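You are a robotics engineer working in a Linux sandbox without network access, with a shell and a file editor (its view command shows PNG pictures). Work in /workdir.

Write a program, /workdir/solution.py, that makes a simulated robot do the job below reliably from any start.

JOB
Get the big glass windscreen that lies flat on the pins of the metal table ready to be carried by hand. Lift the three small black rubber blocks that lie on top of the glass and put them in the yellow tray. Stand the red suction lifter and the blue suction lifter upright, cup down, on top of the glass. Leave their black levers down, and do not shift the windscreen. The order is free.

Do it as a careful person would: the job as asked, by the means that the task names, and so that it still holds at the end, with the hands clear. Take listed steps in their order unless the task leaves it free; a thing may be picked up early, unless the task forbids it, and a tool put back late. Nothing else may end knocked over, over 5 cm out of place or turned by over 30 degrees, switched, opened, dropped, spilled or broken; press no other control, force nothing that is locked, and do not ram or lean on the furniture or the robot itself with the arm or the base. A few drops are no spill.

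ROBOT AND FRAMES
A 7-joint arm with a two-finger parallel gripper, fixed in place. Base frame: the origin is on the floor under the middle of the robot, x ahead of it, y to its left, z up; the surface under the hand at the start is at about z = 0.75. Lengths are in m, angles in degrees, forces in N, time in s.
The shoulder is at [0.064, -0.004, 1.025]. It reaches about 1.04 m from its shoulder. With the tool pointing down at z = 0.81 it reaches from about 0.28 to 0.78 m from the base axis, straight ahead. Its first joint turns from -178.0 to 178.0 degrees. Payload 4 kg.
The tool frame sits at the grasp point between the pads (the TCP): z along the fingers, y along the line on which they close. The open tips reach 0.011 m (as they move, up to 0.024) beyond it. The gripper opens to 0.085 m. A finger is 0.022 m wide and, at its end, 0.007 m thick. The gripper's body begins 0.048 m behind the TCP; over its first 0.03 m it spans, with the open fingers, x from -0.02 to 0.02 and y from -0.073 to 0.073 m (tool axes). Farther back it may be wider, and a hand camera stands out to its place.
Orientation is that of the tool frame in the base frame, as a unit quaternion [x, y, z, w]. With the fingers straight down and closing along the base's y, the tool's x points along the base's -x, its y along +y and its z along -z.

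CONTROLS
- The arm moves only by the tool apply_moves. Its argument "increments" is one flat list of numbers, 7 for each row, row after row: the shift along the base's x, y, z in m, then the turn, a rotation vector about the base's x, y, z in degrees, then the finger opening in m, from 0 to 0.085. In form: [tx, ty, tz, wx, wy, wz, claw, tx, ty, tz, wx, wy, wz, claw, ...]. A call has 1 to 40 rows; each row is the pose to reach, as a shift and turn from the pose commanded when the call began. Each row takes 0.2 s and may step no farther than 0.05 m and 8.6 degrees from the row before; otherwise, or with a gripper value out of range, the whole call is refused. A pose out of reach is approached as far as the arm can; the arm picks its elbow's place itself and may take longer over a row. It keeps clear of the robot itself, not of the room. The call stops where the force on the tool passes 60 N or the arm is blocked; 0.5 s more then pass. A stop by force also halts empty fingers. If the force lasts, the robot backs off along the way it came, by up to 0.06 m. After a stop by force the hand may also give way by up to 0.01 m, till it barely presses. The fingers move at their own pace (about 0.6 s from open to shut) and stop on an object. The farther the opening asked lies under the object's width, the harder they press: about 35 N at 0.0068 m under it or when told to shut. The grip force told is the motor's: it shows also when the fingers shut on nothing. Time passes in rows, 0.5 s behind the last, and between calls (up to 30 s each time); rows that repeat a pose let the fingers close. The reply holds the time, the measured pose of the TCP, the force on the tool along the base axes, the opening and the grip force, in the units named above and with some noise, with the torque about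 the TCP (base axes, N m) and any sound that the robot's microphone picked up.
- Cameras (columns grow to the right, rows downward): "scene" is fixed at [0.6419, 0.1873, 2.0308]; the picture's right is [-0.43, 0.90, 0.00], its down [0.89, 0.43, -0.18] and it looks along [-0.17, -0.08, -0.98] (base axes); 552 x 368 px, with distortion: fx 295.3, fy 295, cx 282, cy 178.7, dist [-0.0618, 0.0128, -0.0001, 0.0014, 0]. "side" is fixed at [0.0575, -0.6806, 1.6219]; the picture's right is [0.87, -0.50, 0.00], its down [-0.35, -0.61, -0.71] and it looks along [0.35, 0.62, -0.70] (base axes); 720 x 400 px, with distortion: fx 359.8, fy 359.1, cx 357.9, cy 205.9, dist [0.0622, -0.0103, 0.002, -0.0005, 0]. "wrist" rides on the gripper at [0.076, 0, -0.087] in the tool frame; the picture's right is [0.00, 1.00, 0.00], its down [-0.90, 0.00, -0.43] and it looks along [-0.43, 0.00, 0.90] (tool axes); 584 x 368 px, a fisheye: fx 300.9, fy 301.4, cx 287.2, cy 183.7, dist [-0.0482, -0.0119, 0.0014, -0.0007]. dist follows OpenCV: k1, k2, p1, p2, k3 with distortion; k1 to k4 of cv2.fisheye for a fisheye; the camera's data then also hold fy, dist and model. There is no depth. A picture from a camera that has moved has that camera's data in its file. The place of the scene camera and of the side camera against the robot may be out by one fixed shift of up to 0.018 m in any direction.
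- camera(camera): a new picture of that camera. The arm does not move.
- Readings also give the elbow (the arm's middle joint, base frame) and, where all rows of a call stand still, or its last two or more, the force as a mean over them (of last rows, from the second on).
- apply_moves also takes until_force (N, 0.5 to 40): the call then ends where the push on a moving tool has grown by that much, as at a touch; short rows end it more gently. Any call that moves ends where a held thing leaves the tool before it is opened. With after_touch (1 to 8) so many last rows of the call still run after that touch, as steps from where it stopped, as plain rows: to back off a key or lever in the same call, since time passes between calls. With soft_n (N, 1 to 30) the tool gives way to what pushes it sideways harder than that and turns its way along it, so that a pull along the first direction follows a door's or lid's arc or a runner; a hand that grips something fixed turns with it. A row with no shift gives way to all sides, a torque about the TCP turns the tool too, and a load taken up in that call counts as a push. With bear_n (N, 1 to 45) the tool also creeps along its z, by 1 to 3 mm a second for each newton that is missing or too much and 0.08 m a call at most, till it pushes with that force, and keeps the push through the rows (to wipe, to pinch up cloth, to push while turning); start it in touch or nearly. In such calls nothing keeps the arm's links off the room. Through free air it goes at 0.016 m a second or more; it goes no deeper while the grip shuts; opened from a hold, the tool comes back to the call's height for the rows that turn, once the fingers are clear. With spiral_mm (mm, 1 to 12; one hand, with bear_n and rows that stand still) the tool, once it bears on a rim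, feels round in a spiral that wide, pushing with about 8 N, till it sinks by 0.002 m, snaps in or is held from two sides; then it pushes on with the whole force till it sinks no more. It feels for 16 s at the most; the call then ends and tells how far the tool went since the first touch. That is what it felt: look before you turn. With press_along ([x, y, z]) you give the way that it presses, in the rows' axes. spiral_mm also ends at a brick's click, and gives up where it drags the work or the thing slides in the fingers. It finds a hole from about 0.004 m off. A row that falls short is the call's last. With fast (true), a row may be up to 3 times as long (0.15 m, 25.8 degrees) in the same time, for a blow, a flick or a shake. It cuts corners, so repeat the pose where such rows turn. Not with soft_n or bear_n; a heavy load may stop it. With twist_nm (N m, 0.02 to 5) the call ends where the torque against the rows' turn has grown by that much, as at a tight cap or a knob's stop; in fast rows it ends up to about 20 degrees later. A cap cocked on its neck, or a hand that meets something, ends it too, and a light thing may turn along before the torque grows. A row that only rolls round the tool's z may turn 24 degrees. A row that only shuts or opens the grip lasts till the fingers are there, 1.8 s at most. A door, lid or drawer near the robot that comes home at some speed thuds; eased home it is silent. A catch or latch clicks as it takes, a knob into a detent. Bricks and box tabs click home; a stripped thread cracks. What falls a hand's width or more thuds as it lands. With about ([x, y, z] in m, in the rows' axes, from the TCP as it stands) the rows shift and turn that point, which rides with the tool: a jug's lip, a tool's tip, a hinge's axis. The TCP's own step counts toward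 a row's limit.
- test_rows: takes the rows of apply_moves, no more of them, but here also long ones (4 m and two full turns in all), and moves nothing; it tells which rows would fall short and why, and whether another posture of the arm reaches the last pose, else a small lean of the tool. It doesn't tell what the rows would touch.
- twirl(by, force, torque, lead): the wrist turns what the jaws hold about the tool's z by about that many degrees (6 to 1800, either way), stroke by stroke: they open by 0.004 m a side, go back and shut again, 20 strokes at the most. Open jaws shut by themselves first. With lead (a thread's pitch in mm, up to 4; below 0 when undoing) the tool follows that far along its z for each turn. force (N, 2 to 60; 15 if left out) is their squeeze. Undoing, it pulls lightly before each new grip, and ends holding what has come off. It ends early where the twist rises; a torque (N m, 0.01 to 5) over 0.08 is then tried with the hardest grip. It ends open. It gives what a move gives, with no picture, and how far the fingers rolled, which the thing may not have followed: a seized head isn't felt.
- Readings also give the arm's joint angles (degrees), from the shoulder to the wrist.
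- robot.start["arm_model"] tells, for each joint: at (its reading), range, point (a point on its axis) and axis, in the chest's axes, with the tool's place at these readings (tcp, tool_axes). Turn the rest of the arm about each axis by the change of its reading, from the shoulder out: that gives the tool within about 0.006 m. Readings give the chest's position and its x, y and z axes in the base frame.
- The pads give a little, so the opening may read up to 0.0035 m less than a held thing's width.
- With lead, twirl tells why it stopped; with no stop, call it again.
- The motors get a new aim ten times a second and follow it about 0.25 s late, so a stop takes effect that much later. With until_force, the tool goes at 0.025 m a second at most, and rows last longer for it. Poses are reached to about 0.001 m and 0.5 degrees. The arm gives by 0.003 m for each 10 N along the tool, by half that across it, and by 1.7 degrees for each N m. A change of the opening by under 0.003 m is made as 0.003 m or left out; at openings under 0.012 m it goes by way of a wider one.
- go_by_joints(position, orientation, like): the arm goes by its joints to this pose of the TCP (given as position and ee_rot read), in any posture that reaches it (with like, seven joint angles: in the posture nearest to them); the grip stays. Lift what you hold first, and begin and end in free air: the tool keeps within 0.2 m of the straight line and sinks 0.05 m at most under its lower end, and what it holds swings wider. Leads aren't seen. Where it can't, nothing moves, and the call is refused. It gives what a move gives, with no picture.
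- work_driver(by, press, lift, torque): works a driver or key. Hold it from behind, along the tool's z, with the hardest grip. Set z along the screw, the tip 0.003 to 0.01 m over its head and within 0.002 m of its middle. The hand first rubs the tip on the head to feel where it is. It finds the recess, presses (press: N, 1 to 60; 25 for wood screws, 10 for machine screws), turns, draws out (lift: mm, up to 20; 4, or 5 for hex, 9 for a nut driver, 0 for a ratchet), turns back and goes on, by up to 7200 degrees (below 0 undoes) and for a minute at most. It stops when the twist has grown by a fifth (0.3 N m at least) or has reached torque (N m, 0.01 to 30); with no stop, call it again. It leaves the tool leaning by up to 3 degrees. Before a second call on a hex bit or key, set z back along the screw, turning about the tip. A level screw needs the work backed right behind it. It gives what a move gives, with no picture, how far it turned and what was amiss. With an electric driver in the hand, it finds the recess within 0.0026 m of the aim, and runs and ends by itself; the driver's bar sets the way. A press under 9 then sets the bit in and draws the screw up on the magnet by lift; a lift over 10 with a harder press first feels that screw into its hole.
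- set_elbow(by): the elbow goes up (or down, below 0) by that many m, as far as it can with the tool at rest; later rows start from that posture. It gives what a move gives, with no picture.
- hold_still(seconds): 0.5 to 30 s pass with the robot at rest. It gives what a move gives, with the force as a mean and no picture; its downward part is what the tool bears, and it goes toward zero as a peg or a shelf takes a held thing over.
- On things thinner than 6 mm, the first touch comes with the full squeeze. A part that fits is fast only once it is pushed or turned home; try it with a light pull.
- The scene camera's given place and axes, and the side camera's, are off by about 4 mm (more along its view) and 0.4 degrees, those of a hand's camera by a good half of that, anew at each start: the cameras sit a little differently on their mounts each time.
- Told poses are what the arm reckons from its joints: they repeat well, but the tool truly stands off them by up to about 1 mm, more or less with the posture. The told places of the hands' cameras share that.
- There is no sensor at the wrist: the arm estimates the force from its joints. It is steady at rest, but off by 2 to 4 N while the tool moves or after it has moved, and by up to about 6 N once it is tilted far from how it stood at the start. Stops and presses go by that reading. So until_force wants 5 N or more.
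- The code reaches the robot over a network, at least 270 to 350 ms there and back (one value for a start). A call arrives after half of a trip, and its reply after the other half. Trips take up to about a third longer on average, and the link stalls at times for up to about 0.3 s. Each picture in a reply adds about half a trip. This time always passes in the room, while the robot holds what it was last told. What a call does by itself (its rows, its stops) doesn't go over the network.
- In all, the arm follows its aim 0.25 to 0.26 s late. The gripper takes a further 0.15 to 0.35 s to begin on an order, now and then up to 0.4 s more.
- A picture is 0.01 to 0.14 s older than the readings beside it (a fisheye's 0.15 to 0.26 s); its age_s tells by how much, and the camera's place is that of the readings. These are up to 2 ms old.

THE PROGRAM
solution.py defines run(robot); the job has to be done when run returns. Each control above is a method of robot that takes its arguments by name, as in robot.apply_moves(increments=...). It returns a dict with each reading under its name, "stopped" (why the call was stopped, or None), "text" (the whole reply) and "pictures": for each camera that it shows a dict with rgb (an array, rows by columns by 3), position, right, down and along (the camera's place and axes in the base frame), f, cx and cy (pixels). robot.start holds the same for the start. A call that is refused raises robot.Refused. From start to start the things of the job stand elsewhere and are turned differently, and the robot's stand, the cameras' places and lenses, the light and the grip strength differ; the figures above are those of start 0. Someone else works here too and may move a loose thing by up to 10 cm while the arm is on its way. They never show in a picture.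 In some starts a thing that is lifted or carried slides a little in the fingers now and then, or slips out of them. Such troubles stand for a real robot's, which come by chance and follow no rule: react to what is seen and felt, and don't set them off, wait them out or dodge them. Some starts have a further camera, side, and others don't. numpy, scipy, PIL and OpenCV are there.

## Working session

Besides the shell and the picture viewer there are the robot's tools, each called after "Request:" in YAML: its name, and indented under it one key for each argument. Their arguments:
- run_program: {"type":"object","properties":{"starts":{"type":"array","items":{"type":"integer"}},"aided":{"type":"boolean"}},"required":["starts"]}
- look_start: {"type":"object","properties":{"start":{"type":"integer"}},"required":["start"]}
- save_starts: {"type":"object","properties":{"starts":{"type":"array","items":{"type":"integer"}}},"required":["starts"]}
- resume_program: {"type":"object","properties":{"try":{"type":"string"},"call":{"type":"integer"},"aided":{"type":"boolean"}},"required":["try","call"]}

Start 0 reads:
time_s: 0.0
position: [0.3559, 0.291, 1.159]
ee_rot: [0.0, 1.0, -0.001, 0.0]
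force: [0.0, 0.0, 0.0]
torque: [0.0, 0.0, 0.0]
opening: 0.0852
grip_force: 0.1
joint angles: [44.5, 14.2, 0.1, 69.3, 0.0, 96.6, 135.7]
elbow: [0.137, 0.0681, 1.4331]
chest position: [-0.0001, 0.0, 1.0247]
chest axes: [[1.0, -0.0004, 0.0], [0.0004, 1.0, 0.0], [0.0, 0.0, 1.0]]
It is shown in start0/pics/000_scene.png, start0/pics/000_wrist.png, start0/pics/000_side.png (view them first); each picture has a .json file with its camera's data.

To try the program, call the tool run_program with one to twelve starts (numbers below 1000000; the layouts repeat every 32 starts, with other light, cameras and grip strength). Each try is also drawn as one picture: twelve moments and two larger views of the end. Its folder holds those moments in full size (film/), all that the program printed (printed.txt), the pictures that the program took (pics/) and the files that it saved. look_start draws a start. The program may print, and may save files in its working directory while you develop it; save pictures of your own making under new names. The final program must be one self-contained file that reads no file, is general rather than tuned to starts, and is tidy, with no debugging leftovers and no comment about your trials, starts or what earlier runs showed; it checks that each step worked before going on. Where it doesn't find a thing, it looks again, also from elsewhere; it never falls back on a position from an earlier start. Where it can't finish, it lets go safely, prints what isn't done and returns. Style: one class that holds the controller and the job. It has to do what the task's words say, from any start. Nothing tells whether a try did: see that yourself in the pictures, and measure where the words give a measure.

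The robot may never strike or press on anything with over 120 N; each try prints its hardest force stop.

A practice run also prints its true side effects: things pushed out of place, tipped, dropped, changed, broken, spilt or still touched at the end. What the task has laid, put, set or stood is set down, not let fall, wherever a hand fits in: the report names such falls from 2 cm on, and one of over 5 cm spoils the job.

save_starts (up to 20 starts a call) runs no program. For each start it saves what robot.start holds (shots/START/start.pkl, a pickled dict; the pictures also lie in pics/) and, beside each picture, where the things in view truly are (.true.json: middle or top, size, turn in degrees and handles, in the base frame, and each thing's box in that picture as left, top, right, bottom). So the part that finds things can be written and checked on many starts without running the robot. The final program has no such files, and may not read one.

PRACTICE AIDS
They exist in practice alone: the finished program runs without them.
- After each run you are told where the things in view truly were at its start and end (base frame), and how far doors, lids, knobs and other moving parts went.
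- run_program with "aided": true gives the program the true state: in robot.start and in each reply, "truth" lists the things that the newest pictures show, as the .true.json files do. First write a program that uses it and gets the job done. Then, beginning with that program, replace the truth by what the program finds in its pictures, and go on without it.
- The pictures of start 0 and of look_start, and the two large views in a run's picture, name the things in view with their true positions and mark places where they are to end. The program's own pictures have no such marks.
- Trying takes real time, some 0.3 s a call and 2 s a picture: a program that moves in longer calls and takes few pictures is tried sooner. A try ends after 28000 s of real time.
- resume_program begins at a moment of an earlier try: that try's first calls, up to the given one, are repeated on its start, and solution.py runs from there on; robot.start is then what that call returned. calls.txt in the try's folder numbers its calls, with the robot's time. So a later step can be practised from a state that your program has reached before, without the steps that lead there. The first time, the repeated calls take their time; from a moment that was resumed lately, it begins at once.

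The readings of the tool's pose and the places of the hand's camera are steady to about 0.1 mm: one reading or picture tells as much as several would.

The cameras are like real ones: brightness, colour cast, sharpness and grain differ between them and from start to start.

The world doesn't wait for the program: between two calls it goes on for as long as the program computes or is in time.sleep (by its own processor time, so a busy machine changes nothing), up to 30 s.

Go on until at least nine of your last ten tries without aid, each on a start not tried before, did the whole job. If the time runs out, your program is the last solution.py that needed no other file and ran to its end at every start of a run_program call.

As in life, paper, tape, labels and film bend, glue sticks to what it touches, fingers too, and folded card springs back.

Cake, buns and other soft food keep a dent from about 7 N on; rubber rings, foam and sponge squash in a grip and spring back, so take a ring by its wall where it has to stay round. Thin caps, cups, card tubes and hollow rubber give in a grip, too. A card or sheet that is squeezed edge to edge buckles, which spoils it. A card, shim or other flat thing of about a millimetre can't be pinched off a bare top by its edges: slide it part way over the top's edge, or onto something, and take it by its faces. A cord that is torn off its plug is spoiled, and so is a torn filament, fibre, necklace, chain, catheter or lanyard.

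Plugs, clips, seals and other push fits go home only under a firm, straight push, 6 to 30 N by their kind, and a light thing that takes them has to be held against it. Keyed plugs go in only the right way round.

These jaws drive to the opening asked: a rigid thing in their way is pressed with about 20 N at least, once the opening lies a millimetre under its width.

```bash
cd /workdir; ls -laR . | head -50; cat start0/pics/*.json; nproc; python3 --version
```

```text
.:
total 16
drwxr-xr-x  4 agent agent 4096 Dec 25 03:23 .
drwxr-xr-x 22 root  root  4096 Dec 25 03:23 ..
drwxr-xr-x  2 agent agent 4096 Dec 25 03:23 pics
drwxr-xr-x  3 agent agent 4096 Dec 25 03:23 start0

./pics:
total 8
drwxr-xr-x 2 agent agent 4096 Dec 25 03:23 .
drwxr-xr-x 4 agent agent 4096 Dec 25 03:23 ..

./start0:
total 12
drwxr-xr-x 3 agent agent 4096 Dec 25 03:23 .
drwxr-xr-x 4 agent agent 4096 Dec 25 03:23 ..
drwxr-xr-x 2 agent agent 4096 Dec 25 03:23 pics

./start0/pics:
total 1020
drwxr-xr-x 2 agent agent   4096 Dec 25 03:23 .
drwxr-xr-x 3 agent agent   4096 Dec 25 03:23 ..
-rw-r--r-- 1 agent agent    275 Jan  1  1970 000_scene.json
-rw-r--r-- 1 agent agent 319937 Jan  1  1970 000_scene.png
-rw-r--r-- 1 agent agent    273 Jan  1  1970 000_side.json
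-rw-r--r-- 1 agent agent 411280 Jan  1  1970 000_side.png
-rw-r--r-- 1 agent agent    274 Jan  1  1970 000_wrist.json
-rw-r--r-- 1 agent agent 286140 Jan  1  1970 000_wrist.png
{"position": [0.6419, 0.1873, 2.0308], "right": [-0.4332, 0.9013, 0.0], "down": [0.8858, 0.4257, -0.1846], "along": [-0.1664, -0.08, -0.9828], "f": 295.3, "cx": 282.0, "cy": 178.7, "fy": 295.0, "dist": [-0.0618, 0.0128, -0.0001, 0.0014, 0], "model": "radial", "age_s": 0.105}{"position": [0.0575, -0.6806, 1.6219], "right": [0.8678, -0.497, 0.0], "down": [-0.3494, -0.61, -0.7112], "along": [0.3534, 0.6171, -0.703], "f": 359.8, "cx": 357.9, "cy": 205.9, "fy": 359.1, "dist": [0.0622, -0.0103, 0.002, -0.0005, 0], "model": "radial", "age_s": 0.125}{"position": [0.2801, 0.2915, 1.247], "right": [-0.0003, 1.0, -0.0011], "down": [0.9031, 0.0008, 0.4295], "along": [0.4295, -0.0009, -0.9031], "f": 300.9, "cx": 287.2, "cy": 183.7, "fy": 301.4, "dist": [-0.0482, -0.0119, 0.0014, -0.0007], "model": "fisheye", "age_s": 0.253}2
Python 3.13.15
```

View /workdir/start0/pics/000_scene.png

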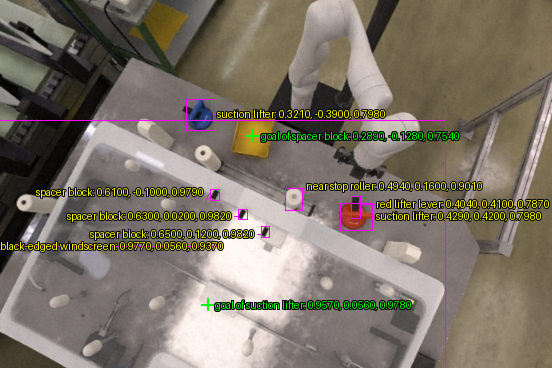

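View /workdir/start0/pics/000_wrist.png

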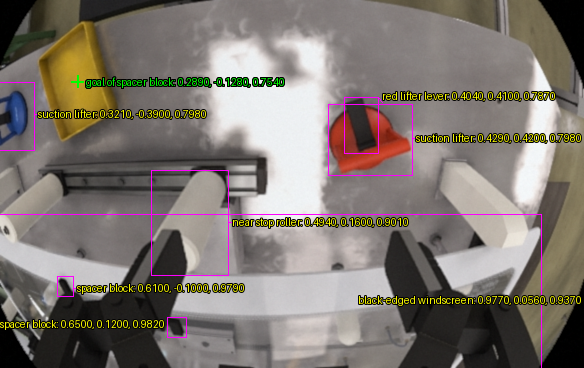

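View /workdir/start0/pics/000_side.png

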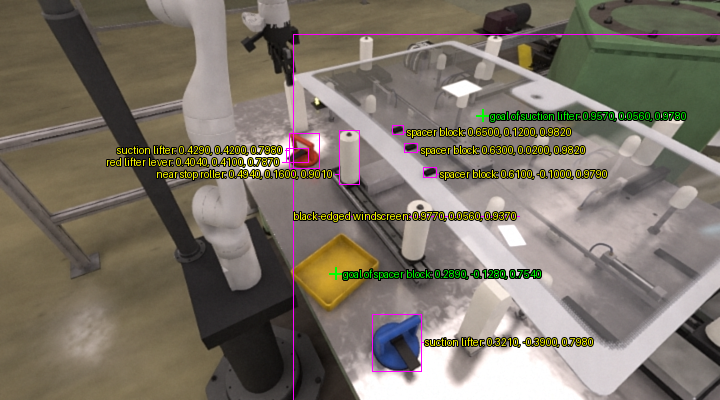

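Request:
save_starts:
  starts: [0,1,2,3,4,5,6,7,8,9,10,11,12,13,14,15,16,17,18,19]

```text
shots/0: start.pkl, pics/000_scene.true.json, pics/000_wrist.true.json, pics/000_side.true.json
shots/1: start.pkl, pics/000_scene.true.json, pics/000_wrist.true.json, pics/000_side.true.json
shots/2: start.pkl, pics/000_scene.true.json, pics/000_wrist.true.json, pics/000_side.true.json
shots/3: start.pkl, pics/000_scene.true.json, pics/000_wrist.true.json, pics/000_side.true.json
shots/4: start.pkl, pics/000_scene.true.json, pics/000_wrist.true.json, pics/000_side.true.json
shots/5: start.pkl, pics/000_scene.true.json, pics/000_wrist.true.json, pics/000_side.true.json
shots/6: start.pkl, pics/000_scene.true.json, pics/000_wrist.true.json, pics/000_side.true.json
shots/7: start.pkl, pics/000_scene.true.json, pics/000_wrist.true.json, pics/000_side.true.json
shots/8: start.pkl, pics/000_scene.true.json, pics/000_wrist.true.json, pics/000_side.true.json
shots/9: start.pkl, pics/000_scene.true.json, pics/000_wrist.true.json, pics/000_side.true.json
shots/10: start.pkl, pics/000_scene.true.json, pics/000_wrist.true.json, pics/000_side.true.json
shots/11: start.pkl, pics/000_scene.true.json, pics/000_wrist.true.json, pics/000_side.true.json
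shots/12: start.pkl, pics/000_scene.true.json, pics/000_wrist.true.json, pics/000_side.true.json
shots/13: start.pkl, pics/000_scene.true.json, pics/000_wrist.true.json, pics/000_side.true.json
shots/14: start.pkl, pics/000_scene.true.json, pics/000_wrist.true.json, pics/000_side.true.json
shots/15: start.pkl, pics/000_scene.true.json, pics/000_wrist.true.json, pics/000_side.true.json
shots/16: start.pkl, pics/000_scene.true.json, pics/000_wrist.true.json, pics/000_side.true.json
shots/17: start.pkl, pics/000_scene.true.json, pics/000_wrist.true.json, pics/000_side.true.json
shots/18: start.pkl, pics/000_scene.true.json, pics/000_wrist.true.json, pics/000_side.true.json
shots/19: start.pkl, pics/000_scene.true.json, pics/000_wrist.true.json, pics/000_side.true.json
```

```bash
cd /workdir; ls shots/0 shots/0/pics; cat shots/0/pics/*true.json; python3 -c "
import pickle
s=pickle.load(open('shots/0/start.pkl','rb'))
for k,v in s.items():
    if k=='pictures':
        for c,p in v.items(): print(c,{a:(b if a!='rgb' else b.shape) for a,b in p.items()})
    else: print(k,v)
"
```

```text
shots/0:
pics
start.pkl

shots/0/pics:
000_scene.json
000_scene.png
000_scene.true.json
000_side.json
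000_side.png
000_side.true.json
000_wrist.json
000_wrist.png
000_wrist.true.json
{"time_s": 0.0, "things": [{"name": "spacer block", "centre": [0.63, 0.02, 0.982], "size": [0.035, 0.018, 0.012], "yaw": 180.0, "tilt": 1, "foot_top_z": [0.976, 0.989], "box": [238, 209, 247, 219]}, {"name": "kit tray", "top": [0.289, -0.128, 0.754], "size": [0.192, 0.152], "yaw": 16.0}, {"name": "spacer block", "centre": [0.65, 0.12, 0.982], "size": [0.035, 0.018, 0.012], "yaw": 180.0, "tilt": 1, "foot_top_z": [0.976, 0.988], "box": [261, 226, 269, 237]}, {"name": "spacer block", "centre": [0.61, -0.1, 0.979], "size": [0.035, 0.018, 0.012], "yaw": 180.0, "tilt": 2, "foot_top_z": [0.973, 0.986], "box": [210, 189, 219, 200]}, {"name": "suction lifter", "centre": [0.429, 0.42, 0.798], "size": [0.118, 0.118, 0.097], "yaw": -69.0, "tilt": 0, "foot_top_z": [0.75, 0.847], "handles": [[0.429, 0.42, 0.836]], "box": [340, 203, 372, 230]}, {"name": "black-edged windscreen", "centre": [0.977, 0.056, 0.937], "size": [0.881, 1.515, 0.08], "yaw": 180.0, "tilt": 0, "foot_top_z": [0.897, 0.977], "handles": [[0.552, 0.356, 0.963], [0.552, -0.344, 0.954], [0.807, 0.781, 0.906]], "box": [-6, 120, 445, 376]}, {"name": "suction lifter", "centre": [0.321, -0.39, 0.798], "size": [0.118, 0.118, 0.097], "yaw": 0.0, "tilt": 0, "foot_top_z": [0.75, 0.847], "handles": [[0.321, -0.39, 0.836]], "box": [186, 99, 213, 130]}, {"name": "near stop roller", "centre": [0.494, 0.16, 0.901], "moves": "turns", "axis": [0.0, 0.0, 1.0], "pivot": [0.494, 0.16, 0.812], "now": 0.0, "shut_open": [0.0, 360.0], "box": [285, 188, 302, 210]}, {"name": "red lifter lever", "centre": [0.404, 0.41, 0.787], "handles": [[0.367, 0.397, 0.789]], "moves": "turns", "axis": [-0.35, 0.94, 0.0], "pivot": [0.429, 0.42, 0.785], "now": -0.0, "shut_open": [0.0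, 52.0], "box": [351, 196, 360, 218]}]}{"time_s": 0.0, "things": [{"name": "spacer block", "centre": [0.63, 0.02, 0.982], "size": [0.035, 0.018, 0.012], "yaw": 180.0, "tilt": 1, "foot_top_z": [0.976, 0.989], "box": [404, 143, 417, 152]}, {"name": "kit tray", "top": [0.289, -0.128, 0.754], "size": [0.192, 0.152], "yaw": 16.0}, {"name": "spacer block", "centre": [0.65, 0.12, 0.982], "size": [0.035, 0.018, 0.012], "yaw": 180.0, "tilt": 1, "foot_top_z": [0.976, 0.988], "box": [392, 125, 403, 134]}, {"name": "spacer block", "centre": [0.61, -0.1, 0.979], "size": [0.035, 0.018, 0.012], "yaw": 180.0, "tilt": 2, "foot_top_z": [0.973, 0.986], "box": [423, 167, 436, 177]}, {"name": "suction lifter", "centre": [0.429, 0.42, 0.798], "size": [0.118, 0.118, 0.097], "yaw": -69.0, "tilt": 0, "foot_top_z": [0.75, 0.847], "handles": [[0.429, 0.42, 0.836]], "box": [289, 133, 319, 168]}, {"name": "black-edged windscreen", "centre": [0.977, 0.056, 0.937], "size": [0.881, 1.515, 0.08], "yaw": 180.0, "tilt": 0, "foot_top_z": [0.897, 0.977], "handles": [[0.552, 0.356, 0.963], [0.552, -0.344, 0.954], [0.807, 0.781, 0.906]], "box": [293, 34, 749, 400]}, {"name": "suction lifter", "centre": [0.321, -0.39, 0.798], "size": [0.118, 0.118, 0.097], "yaw": 0.0, "tilt": 0, "foot_top_z": [0.75, 0.847], "handles": [[0.321, -0.39, 0.836]], "box": [372, 314, 421, 371]}, {"name": "near stop roller", "centre": [0.494, 0.16, 0.901], "moves": "turns", "axis": [0.0, 0.0, 1.0], "pivot": [0.494, 0.16, 0.812], "now": 0.0, "shut_open": [0.0, 360.0], "box": [339, 130, 359, 184]}, {"name": "red lifter lever", "centre": [0.404, 0.41, 0.787], "handles": [[0.367, 0.397, 0.789]], "moves": "turns", "axis": [-0.35, 0.94, 0.0], "pivot": [0.429, 0.42, 0.785], "now": -0.0, "shut_open": [0.0, 52.0], "box": [286, 148, 308, 162]}]}{"time_s":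 0.0, "things": [{"name": "spacer block", "centre": [0.63, 0.02, 0.982], "size": [0.035, 0.018, 0.012], "yaw": 180.0, "tilt": 1, "foot_top_z": [0.976, 0.989]}, {"name": "kit tray", "top": [0.289, -0.128, 0.754], "size": [0.192, 0.152], "yaw": 16.0}, {"name": "spacer block", "centre": [0.65, 0.12, 0.982], "size": [0.035, 0.018, 0.012], "yaw": 180.0, "tilt": 1, "foot_top_z": [0.976, 0.988], "box": [167, 317, 186, 337]}, {"name": "spacer block", "centre": [0.61, -0.1, 0.979], "size": [0.035, 0.018, 0.012], "yaw": 180.0, "tilt": 2, "foot_top_z": [0.973, 0.986], "box": [57, 276, 73, 296]}, {"name": "suction lifter", "centre": [0.429, 0.42, 0.798], "size": [0.118, 0.118, 0.097], "yaw": -69.0, "tilt": 0, "foot_top_z": [0.75, 0.847], "handles": [[0.429, 0.42, 0.836]], "box": [328, 104, 412, 175]}, {"name": "black-edged windscreen", "centre": [0.977, 0.056, 0.937], "size": [0.881, 1.515, 0.08], "yaw": 180.0, "tilt": 0, "foot_top_z": [0.897, 0.977], "handles": [[0.552, 0.356, 0.963], [0.552, -0.344, 0.954], [0.807, 0.781, 0.906]], "box": [-26, 214, 541, 388]}, {"name": "suction lifter", "centre": [0.321, -0.39, 0.798], "size": [0.118, 0.118, 0.097], "yaw": 0.0, "tilt": 0, "foot_top_z": [0.75, 0.847], "handles": [[0.321, -0.39, 0.836]], "box": [-16, 82, 34, 150]}, {"name": "near stop roller", "centre": [0.494, 0.16, 0.901], "moves": "turns", "axis": [0.0, 0.0, 1.0], "pivot": [0.494, 0.16, 0.812], "now": 0.0, "shut_open": [0.0, 360.0], "box": [151, 170, 228, 275]}, {"name": "red lifter lever", "centre": [0.404, 0.41, 0.787], "handles": [[0.367, 0.397, 0.789]], "moves": "turns", "axis": [-0.35, 0.94, 0.0], "pivot": [0.429, 0.42, 0.785], "now": -0.0, "shut_open": [0.0, 52.0], "box": [344, 97, 378, 153]}]}stopped None
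text time_s: 0.0
position: [0.3559, 0.291, 1.159]
ee_rot: [0.0, 1.0, -0.001, 0.0]
force: [0.0, 0.0, 0.0]
torque: [0.0, 0.0, 0.0]
opening: 0.0852
grip_force: 0.1
joint angles: [44.5, 14.2, 0.1, 69.3, 0.0, 96.6, 135.7]
elbow: [0.137, 0.0681, 1.4331]
chest position: [-0.0001, 0.0, 1.0247]
chest axes: [[1.0, -0.0004, 0.0], [0.0004, 1.0, 0.0], [0.0, 0.0, 1.0]]
time_s 0.0
position [0.3559, 0.291, 1.159]
ee_rot [0.0, 1.0, -0.001, 0.0]
force [0.0, 0.0, 0.0]
torque [0.0, 0.0, 0.0]
opening 0.0852
grip_force 0.1
joint angles [44.5, 14.2, 0.1, 69.3, 0.0, 96.6, 135.7]
elbow [0.137, 0.0681, 1.4331]
chest position [-0.0001, 0.0, 1.0247]
chest axes [[1.0, -0.0004, 0.0], [0.0004, 1.0, 0.0], [0.0, 0.0, 1.0]]
scene {'position': array([0.6419, 0.1873, 2.0308]), 'right': array([-0.4332,  0.9013,  0.    ]), 'down': array([ 0.8858,  0.4257, -0.1846]), 'along': array([-0.1664, -0.08  , -0.9828]), 'f': 295.3, 'cx': 282.0, 'cy': 178.7, 'fy': 295.0, 'dist': array([-0.0618,  0.0128, -0.0001,  0.0014,  0.    ]), 'model': 'radial', 'age_s': 0.105, 'rgb': (368, 552, 3)}
wrist {'position': array([0.2801, 0.2915, 1.247 ]), 'right': array([-3.0e-04,  1.0e+00, -1.1e-03]), 'down': array([9.031e-01, 8.000e-04, 4.295e-01]), 'along': array([ 4.295e-01, -9.000e-04, -9.031e-01]), 'f': 300.9, 'cx': 287.2, 'cy': 183.7, 'fy': 301.4, 'dist': array([-0.0482, -0.0119,  0.0014, -0.0007]), 'model': 'fisheye', 'age_s': 0.253, 'rgb': (368, 584, 3)}
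side {'position': array([ 0.0575, -0.6806,  1.6219]), 'right': array([ 0.8678, -0.497 ,  0.    ]), 'down': array([-0.3494, -0.61  , -0.7112]), 'along': array([ 0.3534,  0.6171, -0.703 ]), 'f': 359.8, 'cx': 357.9, 'cy': 205.9, 'fy': 359.1, 'dist': array([ 0.0622, -0.0103,  0.002 , -0.0005,  0.    ]), 'model': 'radial', 'age_s': 0.125, 'rgb': (400, 720, 3)}
arm_model {'at': [44.46, 14.18, 0.11, 69.29, 0.01, 96.6, 135.66], 'range': [[-175.0, 175.0], [-126.0, 126.0], [-175.0, 175.0], [2.0, 145.0], [-175.0, 175.0], [-117.0, 117.0], [-175.0, 175.0]], 'point': [[0.06, 0.0, -0.1284], [0.0638, -0.0038, 0.0], [0.105, 0.0277, 0.204], [0.1373, 0.0684, 0.4079], [0.2809, 0.2177, 0.4316], [0.3561, 0.2914, 0.4437], [0.3559, 0.2913, 0.2762]], 'axis': [[0.0, 0.0, 1.0], [-0.7004, 0.7137, 0.0], [-0.1748, -0.1716, -0.9695], [-0.699, 0.7151, -0.0005], [-0.7104, -0.6946, -0.1137], [-0.699, 0.7151, -0.0006], [0.0004, 0.0013, 1.0]], 'slides': [False, False, False, False, False, False, False], 'tcp': [0.3558, 0.2911, 0.1342], 'tool_axes': [[-1.0, -0.0001, 0.0004], [-0.0001, 1.0, -0.0013], [-0.0004, -0.0013, -1.0]]}
```

Request:
save_starts:
  starts: [20,21,22,23,24,25,26,27,28,29,30,31]

```text
shots/20: start.pkl, pics/000_scene.true.json, pics/000_wrist.true.json, pics/000_side.true.json
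shots/21: start.pkl, pics/000_scene.true.json, pics/000_wrist.true.json, pics/000_side.true.json
shots/22: start.pkl, pics/000_scene.true.json, pics/000_wrist.true.json, pics/000_side.true.json
shots/23: start.pkl, pics/000_scene.true.json, pics/000_wrist.true.json, pics/000_side.true.json
shots/24: start.pkl, pics/000_scene.true.json, pics/000_wrist.true.json, pics/000_side.true.json
shots/25: start.pkl, pics/000_scene.true.json, pics/000_wrist.true.json, pics/000_side.true.json
shots/26: start.pkl, pics/000_scene.true.json, pics/000_wrist.true.json, pics/000_side.true.json
shots/27: start.pkl, pics/000_scene.true.json, pics/000_wrist.true.json, pics/000_side.true.json
shots/28: start.pkl, pics/000_scene.true.json, pics/000_wrist.true.json, pics/000_side.true.json
shots/29: start.pkl, pics/000_scene.true.json, pics/000_wrist.true.json, pics/000_side.true.json
shots/30: start.pkl, pics/000_scene.true.json, pics/000_wrist.true.json, pics/000_side.true.json
shots/31: start.pkl, pics/000_scene.true.json, pics/000_wrist.true.json, pics/000_side.true.json
```

```bash
cd /workdir; mkdir -p dev; cat > dev/tab.py <<'E'
import json,pickle,glob
for i in range(32):
    s=pickle.load(open(f'shots/{i}/start.pkl','rb'))
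    T=json.load(open(f'shots/{i}/pics/000_scene.true.json'))['things']
    print('---',i,s['position'],s['ee_rot'],'chest',s['chest position'],s['chest axes'][0],list(s['pictures']), [ (p['rgb'].shape[:2],p['f'],p['position'].round(2).tolist()) for p in s['pictures'].values()])
    for t in sorted(T,key=lambda t:t['name']):
        print('   ',t['name'],t.get('centre',t.get('top')),t.get('size',''),t.get('yaw',''),t.get('tilt',''),t.get('foot_top_z',''),t.get('handles','') if 'lever' in t['name'] else '')
E
python3 dev/tab.py | head -170
```

```text
--- 0 [0.3559, 0.291, 1.159] [0.0, 1.0, -0.001, 0.0] chest [-0.0001, 0.0, 1.0247] [1.0, -0.0004, 0.0] ['scene', 'wrist', 'side'] [((368, 552), 295.3, [0.64, 0.19, 2.03]), ((368, 584), 300.9, [0.28, 0.29, 1.25]), ((400, 720), 359.8, [0.06, -0.68, 1.62])]
    black-edged windscreen [0.977, 0.056, 0.937] [0.881, 1.515, 0.08] 180.0 0 [0.897, 0.977] 
    kit tray [0.289, -0.128, 0.754] [0.192, 0.152] 16.0   
    near stop roller [0.494, 0.16, 0.901]     
    red lifter lever [0.404, 0.41, 0.787]     [[0.367, 0.397, 0.789]]
    spacer block [0.63, 0.02, 0.982] [0.035, 0.018, 0.012] 180.0 1 [0.976, 0.989] 
    spacer block [0.65, 0.12, 0.982] [0.035, 0.018, 0.012] 180.0 1 [0.976, 0.988] 
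    spacer block [0.61, -0.1, 0.979] [0.035, 0.018, 0.012] 180.0 2 [0.973, 0.986] 
    suction lifter [0.429, 0.42, 0.798] [0.118, 0.118, 0.097] -69.0 0 [0.75, 0.847] 
    suction lifter [0.321, -0.39, 0.798] [0.118, 0.118, 0.097] 0.0 0 [0.75, 0.847] 
--- 1 [0.3691, -0.0764, 1.1915] [-0.001, 1.0, -0.001, 0.001] chest [-0.0001, 0.0001, 1.0248] [1.0, -0.0004, 0.0] ['scene', 'wrist', 'side'] [((368, 552), 364.7, [0.58, -0.16, 2.04]), ((368, 584), 300.9, [0.29, -0.08, 1.28]), ((400, 720), 472.7, [0.76, -0.77, 1.72])]
    black-edged windscreen [1.027, 0.106, 0.937] [0.881, 1.515, 0.08] 180.0 0 [0.897, 0.977] 
    far stop roller [0.544, -0.16, 0.901]     
    kit tray [0.344, -0.163, 0.754] [0.192, 0.152] -79.0   
    kit tray [0.344, -0.163, 0.767] [0.2, 0.16, 0.035] -79.0 0 [0.75, 0.785] 
    near stop roller [0.544, 0.21, 0.901]     
    spacer block [0.68, 0.07, 0.982] [0.035, 0.018, 0.012] 180.0 1 [0.976, 0.989] 
    spacer block [0.7, 0.17, 0.982] [0.035, 0.018, 0.012] 180.0 1 [0.976, 0.988] 
    spacer block [0.66, -0.051, 0.979] [0.035, 0.018, 0.012] 180.0 2 [0.973, 0.986] 
    suction lifter [0.307, 0.288, 0.798] [0.118, 0.118, 0.097] 159.0 0 [0.75, 0.847] 
    suction lifter [0.425, -0.415, 0.798] [0.118, 0.118, 0.097] 161.0 0 [0.75, 0.847] 
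--- 2 [0.3766, -0.0028, 1.1589] [-0.003, 1.0, -0.001, 0.0] chest [-0.0, 0.0001, 1.0249] [1.0, -0.0004, 0.0] ['scene', 'wrist', 'side'] [((368, 552), 337.2, [0.96, 0.14, 2.01]), ((368, 584), 300.9, [0.3, -0.0, 1.25]), ((400, 720), 367.4, [-0.06, 0.81, 1.53])]
    black-edged windscreen [1.027, 0.106, 0.937] [0.881, 1.515, 0.08] 180.0 0 [0.897, 0.977] 
    far stop roller [0.544, -0.16, 0.901]     
    kit tray [0.335, 0.07, 0.754] [0.192, 0.152] 26.0   
    kit tray [0.335, 0.07, 0.767] [0.2, 0.16, 0.035] 26.0 0 [0.75, 0.785] 
    near stop roller [0.544, 0.21, 0.901]     
    spacer block [0.68, 0.07, 0.982] [0.035, 0.018, 0.012] 180.0 1 [0.976, 0.989] 
    spacer block [0.7, 0.17, 0.982] [0.035, 0.018, 0.012] 180.0 1 [0.976, 0.988] 
    spacer block [0.66, -0.051, 0.979] [0.035, 0.018, 0.012] 180.0 2 [0.973, 0.986] 
    suction lifter [0.334, 0.503, 0.798] [0.118, 0.118, 0.097] -104.0 0 [0.75, 0.847] 
    suction lifter [0.327, -0.354, 0.798] [0.118, 0.118, 0.097] -50.0 0 [0.75, 0.847] 
--- 3 [0.3501, 0.2981, 1.1589] [0.0, 1.0, 0.0, 0.0] chest [-0.0001, -0.0001, 1.0248] [1.0, -0.0004, 0.0] ['scene', 'wrist', 'side'] [((368, 552), 385.7, [0.75, -0.3, 2.02]), ((368, 584), 300.9, [0.27, 0.3, 1.25]), ((400, 720), 370.8, [0.35, -0.91, 1.6])]
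    black-edged windscreen [1.028, 0.156, 0.937] [0.881, 1.515, 0.08] 180.0 0 [0.897, 0.977] 
    kit tray [0.375, -0.014, 0.754] [0.192, 0.152] 65.0   
    near stop roller [0.544, 0.26, 0.901]     
    red lifter lever [0.441, 0.305, 0.787]     [[0.44, 0.266, 0.789]]
    spacer block [0.68, 0.12, 0.982] [0.035, 0.018, 0.012] 180.0 1 [0.976, 0.989] 
    spacer block [0.7, 0.22, 0.982] [0.035, 0.018, 0.012] 180.0 1 [0.976, 0.988] 
    spacer block [0.66, -0.001, 0.979] [0.035, 0.018, 0.012] 180.0 2 [0.973, 0.986] 
    suction lifter [0.441, 0.332, 0.798] [0.118, 0.118, 0.097] -1.0 0 [0.75, 0.847] 
    suction lifter [0.32, -0.442, 0.798] [0.118, 0.118, 0.097] -109.0 0 [0.75, 0.847] 
--- 4 [0.3705, 0.0684, 1.1592] [0.0, 1.0, 0.002, 0.001] chest [-0.0002, 0.0, 1.0247] [1.0, -0.0004, 0.0] ['scene', 'wrist', 'side'] [((368, 552), 277.6, [0.49, -0.19, 2.06]), ((368, 584), 300.9, [0.29, 0.07, 1.25]), ((400, 720), 509.5, [1.07, 0.32, 1.58])]
    black-edged windscreen [0.977, -0.094, 0.937] [0.881, 1.515, 0.08] 180.0 0 [0.897, 0.977] 
    kit tray [0.272, -0.256, 0.754] [0.192, 0.152] -69.0   
    near stop roller [0.494, 0.01, 0.901]     
    red lifter lever [0.28, -0.005, 0.787]     [[0.251, 0.022, 0.789]]
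    spacer block [0.63, -0.13, 0.982] [0.035, 0.018, 0.012] 180.0 1 [0.976, 0.989] 
    spacer block [0.65, -0.03, 0.982] [0.035, 0.018, 0.012] 180.0 1 [0.976, 0.988] 
    spacer block [0.61, -0.25, 0.979] [0.035, 0.018, 0.012] 180.0 2 [0.973, 0.986] 
    suction lifter [0.3, -0.023, 0.798] [0.118, 0.118, 0.097] -133.0 0 [0.75, 0.847] 
    suction lifter [0.27, -0.764, 0.798] [0.118, 0.118, 0.097] 124.0 0 [0.75, 0.847] 
--- 5 [0.3457, -0.148, 1.1971] [0.002, 1.0, 0.0, 0.0] chest [0.0, 0.0002, 1.0249] [1.0, -0.0004, 0.0] ['scene', 'wrist', 'side'] [((368, 552), 335.8, [0.75, 0.3, 2.04]), ((368, 584), 300.9, [0.27, -0.15, 1.28]), ((400, 720), 532.8, [0.97, -0.4, 1.85])]
    black-edged windscreen [1.027, 0.106, 0.937] [0.881, 1.515, 0.08] 180.0 0 [0.897, 0.977] 
    blue lifter lever [0.4, -0.319, 0.787]     [[0.435, -0.336, 0.789]]
    far stop roller [0.544, -0.16, 0.901]     
    kit tray [0.396, -0.031, 0.754] [0.192, 0.152] 79.0   
    spacer block [0.68, 0.07, 0.982] [0.035, 0.018, 0.012] 180.0 1 [0.976, 0.989] 
    spacer block [0.7, 0.17, 0.982] [0.035, 0.018, 0.012] 180.0 1 [0.976, 0.988] 
    spacer block [0.66, -0.051, 0.979] [0.035, 0.018, 0.012] 180.0 2 [0.973, 0.986] 
    suction lifter [0.418, 0.509, 0.798] [0.118, 0.118, 0.097] -121.0 0 [0.75, 0.847] 
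    suction lifter [0.376, -0.307, 0.798] [0.118, 0.118, 0.097] 64.0 0 [0.75, 0.847] 
--- 6 [0.3454, 0.1495, 1.159] [0.002, 1.0, 0.0, 0.0] chest [0.0, -0.0002, 1.0248] [1.0, -0.0004, 0.0] ['scene', 'wrist', 'side'] [((368, 552), 282.6, [0.44, 0.01, 2.04]), ((368, 584), 300.9, [0.27, 0.15, 1.25]), ((400, 720), 411.0, [1.07, 0.36, 1.81])]
    black-edged windscreen [0.977, 0.106, 0.937] [0.881, 1.515, 0.08] 180.0 0 [0.897, 0.977] 
    far stop roller [0.494, -0.16, 0.901]     
    kit tray [0.334, 0.076, 0.754] [0.192, 0.152] -105.0   
    kit tray [0.334, 0.076, 0.767] [0.2, 0.16, 0.035] -105.0 0 [0.75, 0.785] 
    near stop roller [0.494, 0.21, 0.901]     
    red lifter lever [0.345, 0.382, 0.787]     [[0.352, 0.344, 0.789]]
    spacer block [0.63, 0.07, 0.982] [0.035, 0.018, 0.012] 180.0 1 [0.976, 0.989] 
    spacer block [0.65, 0.17, 0.982] [0.035, 0.018, 0.012] 180.0 1 [0.976, 0.988] 
    spacer block [0.61, -0.05, 0.979] [0.035, 0.018, 0.012] 180.0 2 [0.973, 0.986] 
    suction lifter [0.34, 0.409, 0.798] [0.118, 0.118, 0.097] 10.0 0 [0.75, 0.847] 
    suction lifter [0.277, -0.259, 0.798] [0.118, 0.118, 0.097] 15.0 0 [0.75, 0.847] 
--- 7 [0.4559, 0.2456, 1.1593] [0.0, 1.0, 0.001, 0.001] chest [-0.0001, -0.0001, 1.0249] [1.0, -0.0004, 0.0] ['scene', 'wrist', 'side'] [((368, 552), 299.9, [0.65, 0.2, 1.99]), ((368, 584), 300.9, [0.38, 0.25, 1.25]), ((400, 720), 543.3, [1.18, -0.45, 2.06])]
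    black-edged windscreen [1.027, 0.056, 0.937] [0.881, 1.515, 0.08] 180.0 0 [0.897, 0.977] 
    kit tray [0.334, 0.073, 0.754] [0.192, 0.152] 13.0   
    near stop roller [0.544, 0.16, 0.901]     
    red lifter lever [0.376, 0.398, 0.787]     [[0.337, 0.394, 0.789]]
    spacer block [0.68, 0.02, 0.982] [0.035, 0.018, 0.012] 180.0 1 [0.976, 0.989] 
    spacer block [0.7, 0.12, 0.982] [0.035, 0.018, 0.012] 180.0 1 [0.976, 0.988] 
    spacer block [0.66, -0.101, 0.979] [0.035, 0.018, 0.012] 180.0 2 [0.973, 0.986] 
    suction lifter [0.403, 0.401, 0.798] [0.118, 0.118, 0.097] -84.0 0 [0.75, 0.847] 
    suction lifter [0.34, -0.191, 0.798] [0.118, 0.118, 0.097] -27.0 0 [0.75, 0.847] 
--- 8 [0.3739, -0.0418, 1.189] [-0.001, 1.0, 0.001, 0.0] chest [-0.0002, -0.0001, 1.0246] [1.0, 0.0, 0.0] ['scene', 'wrist', 'side'] [((368, 552), 476.9, [0.68, -0.44, 2.3]), ((368, 584), 300.9, [0.3, -0.04, 1.28]), ((400, 720), 368.7, [0.9, 0.39, 1.77])]
    black-edged windscreen [0.977, 0.156, 0.937] [0.881, 1.515, 0.08] -180.0 0 [0.897, 0.977] 
    far stop roller [0.494, -0.11, 0.901]     
    kit tray [0.284, -0.142, 0.754] [0.192, 0.152] 43.0   
    near stop roller [0.494, 0.26, 0.901]     
    spacer block [0.63, 0.12, 0.982] [0.035, 0.018, 0.012] -180.0 1 [0.976, 0.989] 
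    spacer block [0.65, 0.22, 0.982] [0.035, 0.018, 0.012] 180.0 1 [0.976, 0.988] 
    spacer block [0.61, 0.0, 0.979] [0.035, 0.018, 0.012] -180.0 2 [0.973, 0.986] 
    suction lifter [0.307, 0.208, 0.798] [0.118, 0.118, 0.097] -97.0 0 [0.75, 0.847] 
    suction lifter [0.264, -0.393, 0.798] [0.118, 0.118, 0.097] -27.0 0 [0.75, 0.847] 
--- 9 [0.3697, 0.0695, 1.1591] [0.001, 1.0, 0.0, 0.0] chest [0.0, -0.0, 1.0247] [1.0, -0.0004, 0.0] ['scene', 'wrist', 'side'] [((368, 552), 320.5, [0.44, -0.01, 1.97]), ((368, 584), 300.9, [0.29, 0.07, 1.25]), ((400, 720), 543.3, [0.6, -1.09, 1.66])]
    black-edged windscreen [0.977, 0.106, 0.937] [0.881, 1.515, 0.08] 180.0 0 [0.897, 0.977] 
    far stop roller [0.494, -0.16, 0.901]     
    kit tray [0.302, -0.019, 0.754] [0.192, 0.152] -134.0   
    kit tray [0.302, -0.019, 0.767] [0.2, 0.16, 0.035] -134.0 0 [0.75, 0.785] 
    near stop roller [0.494, 0.21, 0.901]     
    spacer block [0.63, 0.07, 0.982] [0.035, 0.018, 0.012] 180.0 1 [0.976, 0.989] 
    spacer block [0.65, 0.17, 0.982] [0.035, 0.018, 0.012] 180.0 1 [0.976, 0.988] 
    spacer block [0.61, -0.05, 0.979] [0.035, 0.018, 0.012] 180.0 2 [0.973, 0.986] 
    suction lifter [0.345, 0.366, 0.798] [0.118, 0.118, 0.097] -115.0 0 [0.75, 0.847] 
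    suction lifter [0.404, -0.291, 0.798] [0.118, 0.118, 0.097] -9.0 0 [0.75, 0.847] 
--- 10 [0.371, -0.0634, 1.1591] [0.001, 1.0, 0.0, 0.001] chest [0.0001, -0.0001, 1.0249] [1.0, -0.0004, 0.0] ['scene', 'wrist', 'side'] [((368, 552), 302.3, [0.46, 0.13, 2.08]), ((368, 584), 300.9, [0.29, -0.06, 1.25]), ((400, 720), 523.8, [0.97, 0.6, 1.86])]
    black-edged windscreen [1.028, 0.156, 0.937] [0.881, 1.515, 0.08] 180.0 0 [0.897, 0.977] 
    far stop roller [0.544, -0.11, 0.901]     
    kit tray [0.338, 0.126, 0.754] [0.192, 0.152] -80.0   
    kit tray [0.338, 0.126, 0.767] [0.2, 0.16, 0.035] -80.0 0 [0.75, 0.785] 
    near stop roller [0.544, 0.26, 0.901]     
    spacer block [0.68, 0.12, 0.982] [0.035, 0.018, 0.012] 180.0 1 [0.976, 0.989] 
    spacer block [0.7, 0.22, 0.982] [0.035, 0.018, 0.012] 180.0 1 [0.976, 0.988] 
    spacer block [0.66, -0.001, 0.979] [0.035, 0.018, 0.012] 180.0 2 [0.973, 0.986] 
    suction lifter [0.495, 0.526, 0.798] [0.118, 0.118, 0.097] 179.0 0 [0.75, 0.847] 
    suction lifter [0.383, -0.342, 0.798] [0.118, 0.118, 0.097] 138.0 0 [0.75, 0.847] 
--- 11 [0.3602, 0.1096, 1.2122] [0.001, 1.0, 0.0, 0.0] chest [-0.0001, 0.0001, 1.0248] [1.0, -0.0004, 0.0] ['scene', 'wrist', 'side'] [((368, 552), 454.1, [0.77, -0.21, 2.31]), ((368, 584), 300.9, [0.28, 0.11, 1.3]), ((400, 720), 509.6, [0.69, -0.73, 1.52])]
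    black-edged windscreen [0.977, 0.106, 0.937] [0.881, 1.515, 0.08] 180.0 0 [0.897, 0.977] 
    far stop roller [0.494, -0.16, 0.901]     
    kit tray [0.273, 0.227, 0.754] [0.192, 0.152] -59.0   
    near stop roller [0.494, 0.21, 0.901]     
    spacer block [0.63, 0.07, 0.982] [0.035, 0.018, 0.012] 180.0 1 [0.976, 0.989] 
    spacer block [0.65, 0.17, 0.982] [0.035, 0.018, 0.012] 180.0 1 [0.976, 0.988] 
    spacer block [0.61, -0.05, 0.979] [0.035, 0.018, 0.012] 180.0 2 [0.973, 0.986] 
    suction lifter [0.316, 0.456, 0.798] [0.118, 0.118, 0.097] -176.0 0 [0.75, 0.847] 
    suction lifter [0.309, -0.19, 0.798] [0.118, 0.118, 0.097] -179.0 0 [0.75, 0.847] 
--- 12 [0.3766, 0.0122, 1.2066] [0.001, 1.0, 0.001, 0.001] chest [0.0001, -0.0, 1.0249] [1.0, -0.0004, 0.0] ['scene', 'wrist', 'side'] [((368, 552), 300.9, [0.74, 0.24, 2.03]), ((368, 584), 300.9, [0.3, 0.01, 1.29]), ((400, 720), 415.3, [0.38, 0.95, 1.59])]
    black-edged windscreen [0.977, 0.056, 0.937] [0.881, 1.515, 0.08] 180.0 0 [0.897, 0.977] 
    far stop roller [0.494, -0.21, 0.901]     
    kit tray [0.302, 0.125, 0.754] [0.192, 0.152] -2.0   
    near stop roller [0.494, 0.16, 0.901]     
    spacer block [0.63, 0.02, 0.982] [0.035, 0.018, 0.012] 180.0 1 [0.976, 0.989] 
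    spacer block [0.65, 0.12, 0.982] [0.035, 0.018, 0.012] 180.0 1 [0.976, 0.988] 
    spacer block [0.61, -0.1, 0.979] [0.035, 0.018, 0.012] 180.0 2 [0.973, 0.986] 
    suction lifter [0.358, 0.439, 0.798] [0.118, 0.118, 0.097] -54.0 0 [0.75, 0.847] 
    suction lifter [0.247, -0.331, 0.798] [0.118, 0.118, 0.097] -61.0 0 [0.75, 0.847] 
--- 13 [0.3921, 0.2395, 1.1589] [0.0, 1.0, -0.001, 0.0] chest [0.0002, 0.0001, 1.0247] [1.0, 0.0, 0.0] ['scene', 'wrist', 'side'] [((368, 552), 308.6, [0.8, -0.1, 2.06]), ((368, 584), 300.9, [0.32, 0.24, 1.25]), ((400, 720), 458.6, [0.94, 0.5, 1.77])]
    black-edged windscreen [1.027, 0.056, 0.937] [0.881, 1.515, 0.08] -180.0 0 [0.897, 0.977] 
    kit tray [0.376, -0.16, 0.754] [0.192, 0.152] 92.0   
    near stop roller [0.544, 0.16, 0.901]     
    red lifter lever [0.34, 0.248, 0.787]     [[0.378, 0.241, 0.789]]
    spacer block [0.68, 0.02, 0.982] [0.035, 0.018, 0.012] -180.0 1 [0.976, 0.989] 
    spacer block [0.7, 0.12, 0.982] [0.035, 0.018, 0.012] 180.0 1 [0.976, 0.988] 
    spacer block [0.66, -0.1, 0.979] [0.035, 0.018, 0.012] -180.0 2 [0.973, 0.986] 
    suction lifter [0.313, 0.253, 0.798] [0.118, 0.118, 0.097] 79.0 0 [0.75, 0.847] 
    suction lifter [0.395, -0.576, 0.798] [0.118, 0.118, 0.097] 93.0 0 [0.75, 0.847] 
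--- 14 [0.3756, -0.0248, 1.1825] [0.001, 1.0, 0.001, 0.0] chest [-0.0001, 0.0002, 1.0248] [1.0, -0.0004, 0.0] ['scene', 'wrist', 'side'] [((368, 552), 349.1, [0.84, 0.18, 1.99]), ((368, 584), 300.9, [0.3, -0.02, 1.27]), ((400, 720), 450.7, [0.82, 0.76, 1.77])]
    black-edged windscreen [0.977, 0.106, 0.937] [0.881, 1.515, 0.08] 180.0 0 [0.897, 0.977] 
    far stop roller [0.494, -0.16, 0.901]     
    kit tray [0.349, 0.186, 0.754] [0.192, 0.152] -74.0   
    near stop roller [0.494, 0.21, 0.901]     
    spacer block [0.63, 0.07, 0.982] [0.035, 0.018, 0.012] 180.0 1 [0.976, 0.989] 
    spacer block [0.65, 0.17, 0.982] [0.035, 0.018, 0.012] 180.0 1 [0.976, 0.988] 
    spacer block [0.61, -0.05, 0.979] [0.035, 0.018, 0.012] 180.0 2 [0.973, 0.986] 
    suction lifter [0.341, 0.534, 0.798] [0.118, 0.118, 0.097] 67.0 0 [0.75, 0.847] 
    suction lifter [0.409, -0.285, 0.798] [0.118, 0.118, 0.097] 0.0 0 [0.75, 0.847] 
--- 15 [0.3601, -0.1091, 1.2108] [0.001, 1.0, 0.0, 0.0] chest [-0.0, -0.0, 1.0248] [1.0, -0.0004, 0.0] ['scene', 'wrist', 'side'] [((368, 552), 317.2, [0.85, -0.11, 1.92]), ((368, 584), 300.9, [0.28, -0.11, 1.3]), ((400, 720), 370.1, [0.39, -0.7, 1.76])]
    black-edged windscreen [1.027, 0.106, 0.937] [0.881, 1.515, 0.08] 180.0 0 [0.897, 0.977] 
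    far stop roller [0.544, -0.16, 0.901]     
    kit tray [0.328, -0.124, 0.754] [0.192, 0.152] -14.0   
    spacer block [0.68, 0.07, 0.982] [0.035, 0.018, 0.012] 180.0 1 [0.976, 0.989] 
    spacer block [0.7, 0.17, 0.982] [0.035, 0.018, 0.012] 180.0 1 [0.976, 0.988] 
    spacer block [0.66, -0.051, 0.979] [0.035, 0.018, 0.012] 180.0 2 [0.973, 0.986] 
    suction lifter [0.408, 0.082, 0.798] [0.118, 0.118, 0.097] -24.0 0 [0.75, 0.847] 
    suction lifter [0.435, -0.422, 0.798] [0.118, 0.118, 0.097] -5.0 0 [0.75, 0.847] 
--- 16 [0.3761, 0.0074, 1.1589] [0.001, 1.0, 0.0, 0.0] chest [0.0001, 0.0001, 1.0249] [1.0, -0.0004, 0.0] ['scene', 'wrist', 'side'] [((368, 552), 349.2, [0.62, -0.14, 2.05]), ((368, 584), 300.9, [0.3, 0.01, 1.25]), ((400, 720), 393.7, [0.51, -0.85, 1.58])]
    black-edged windscreen [1.027, 0.106, 0.937] [0.881, 1.515, 0.08] 180.0 0 [0.897, 0.977] 
    far stop roller [0.544, -0.16, 0.901]     
    kit tray [0.329, -0.042, 0.754] [0.192, 0.152] -154.0   
    kit tray [0.329, -0.042, 0.767] [0.2, 0.16, 0.035] -154.0 0 [0.75, 0.785] Traceback (most recent call last):
  File "/workdir/dev/tab.py", line 5, in <module>
    print('---',i,s['position'],s['ee_rot'],'chest',s['chest position'],s['chest axes'][0],list(s['pictures']), [ (p['rgb'].shape[:2],p['f'],p['position'].round(2).tolist()) for p in s['pictures'].values()])
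    ~~~~~^^^^^^^^^^^^^^^^^^^^^^^^^^^^^^^^^^^^^^^^^^^^^^^^^^^^^^^^^^^^^^^^^^^^^^^^^^^^^^^^^^^^^^^^^^^^^^^^^^^^^^^^^^^^^^^^^^^^^^^^^^^^^^^^^^^^^^^^^^^^^^^^^^^^^^^^^^^^^^^^^^^^^^^^^^^^^^^^^^^^^^^^^^^^^^^^^^^^^^
BrokenPipeError: [Errno 32] Broken pipe
```

```bash
cd /workdir; cat > dev/mont.py <<'E'
import pickle,cv2,numpy as np,sys
cam=sys.argv[1]; ids=[int(a) for a in sys.argv[3:]]
ims=[]
for i in ids:
    s=pickle.load(open(f'shots/{i}/start.pkl','rb'))
    if cam not in s['pictures']: continue
    im=s['pictures'][cam]['rgb'][:,:,::-1].copy()
    c=np.zeros((420,640,3),np.uint8); h,w=im.shape[:2]; k=min(640/w,420/h); im=cv2.resize(im,None,fx=k,fy=k); c[:im.shape[0],:im.shape[1]]=im[:420,:640]
    cv2.putText(c,str(i),(5,25),0,0.9,(0,255,0),2); ims.append(c)
while len(ims)%3: ims.append(ims[0]*0)
cv2.imwrite(sys.argv[2],np.vstack([np.hstack(ims[j:j+3]) for j in range(0,len(ims),3)]))
E
python3 dev/mont.py scene dev/m1.png 0 1 2 3 4 5 6 7 8; python3 dev/mont.py side dev/m2.png 0 1 2 3 4 5 6 7 8; python3 dev/mont.py wrist dev/m3.png 0 1 2 3 4 5 6 7 8
```

```text
(no output)
```

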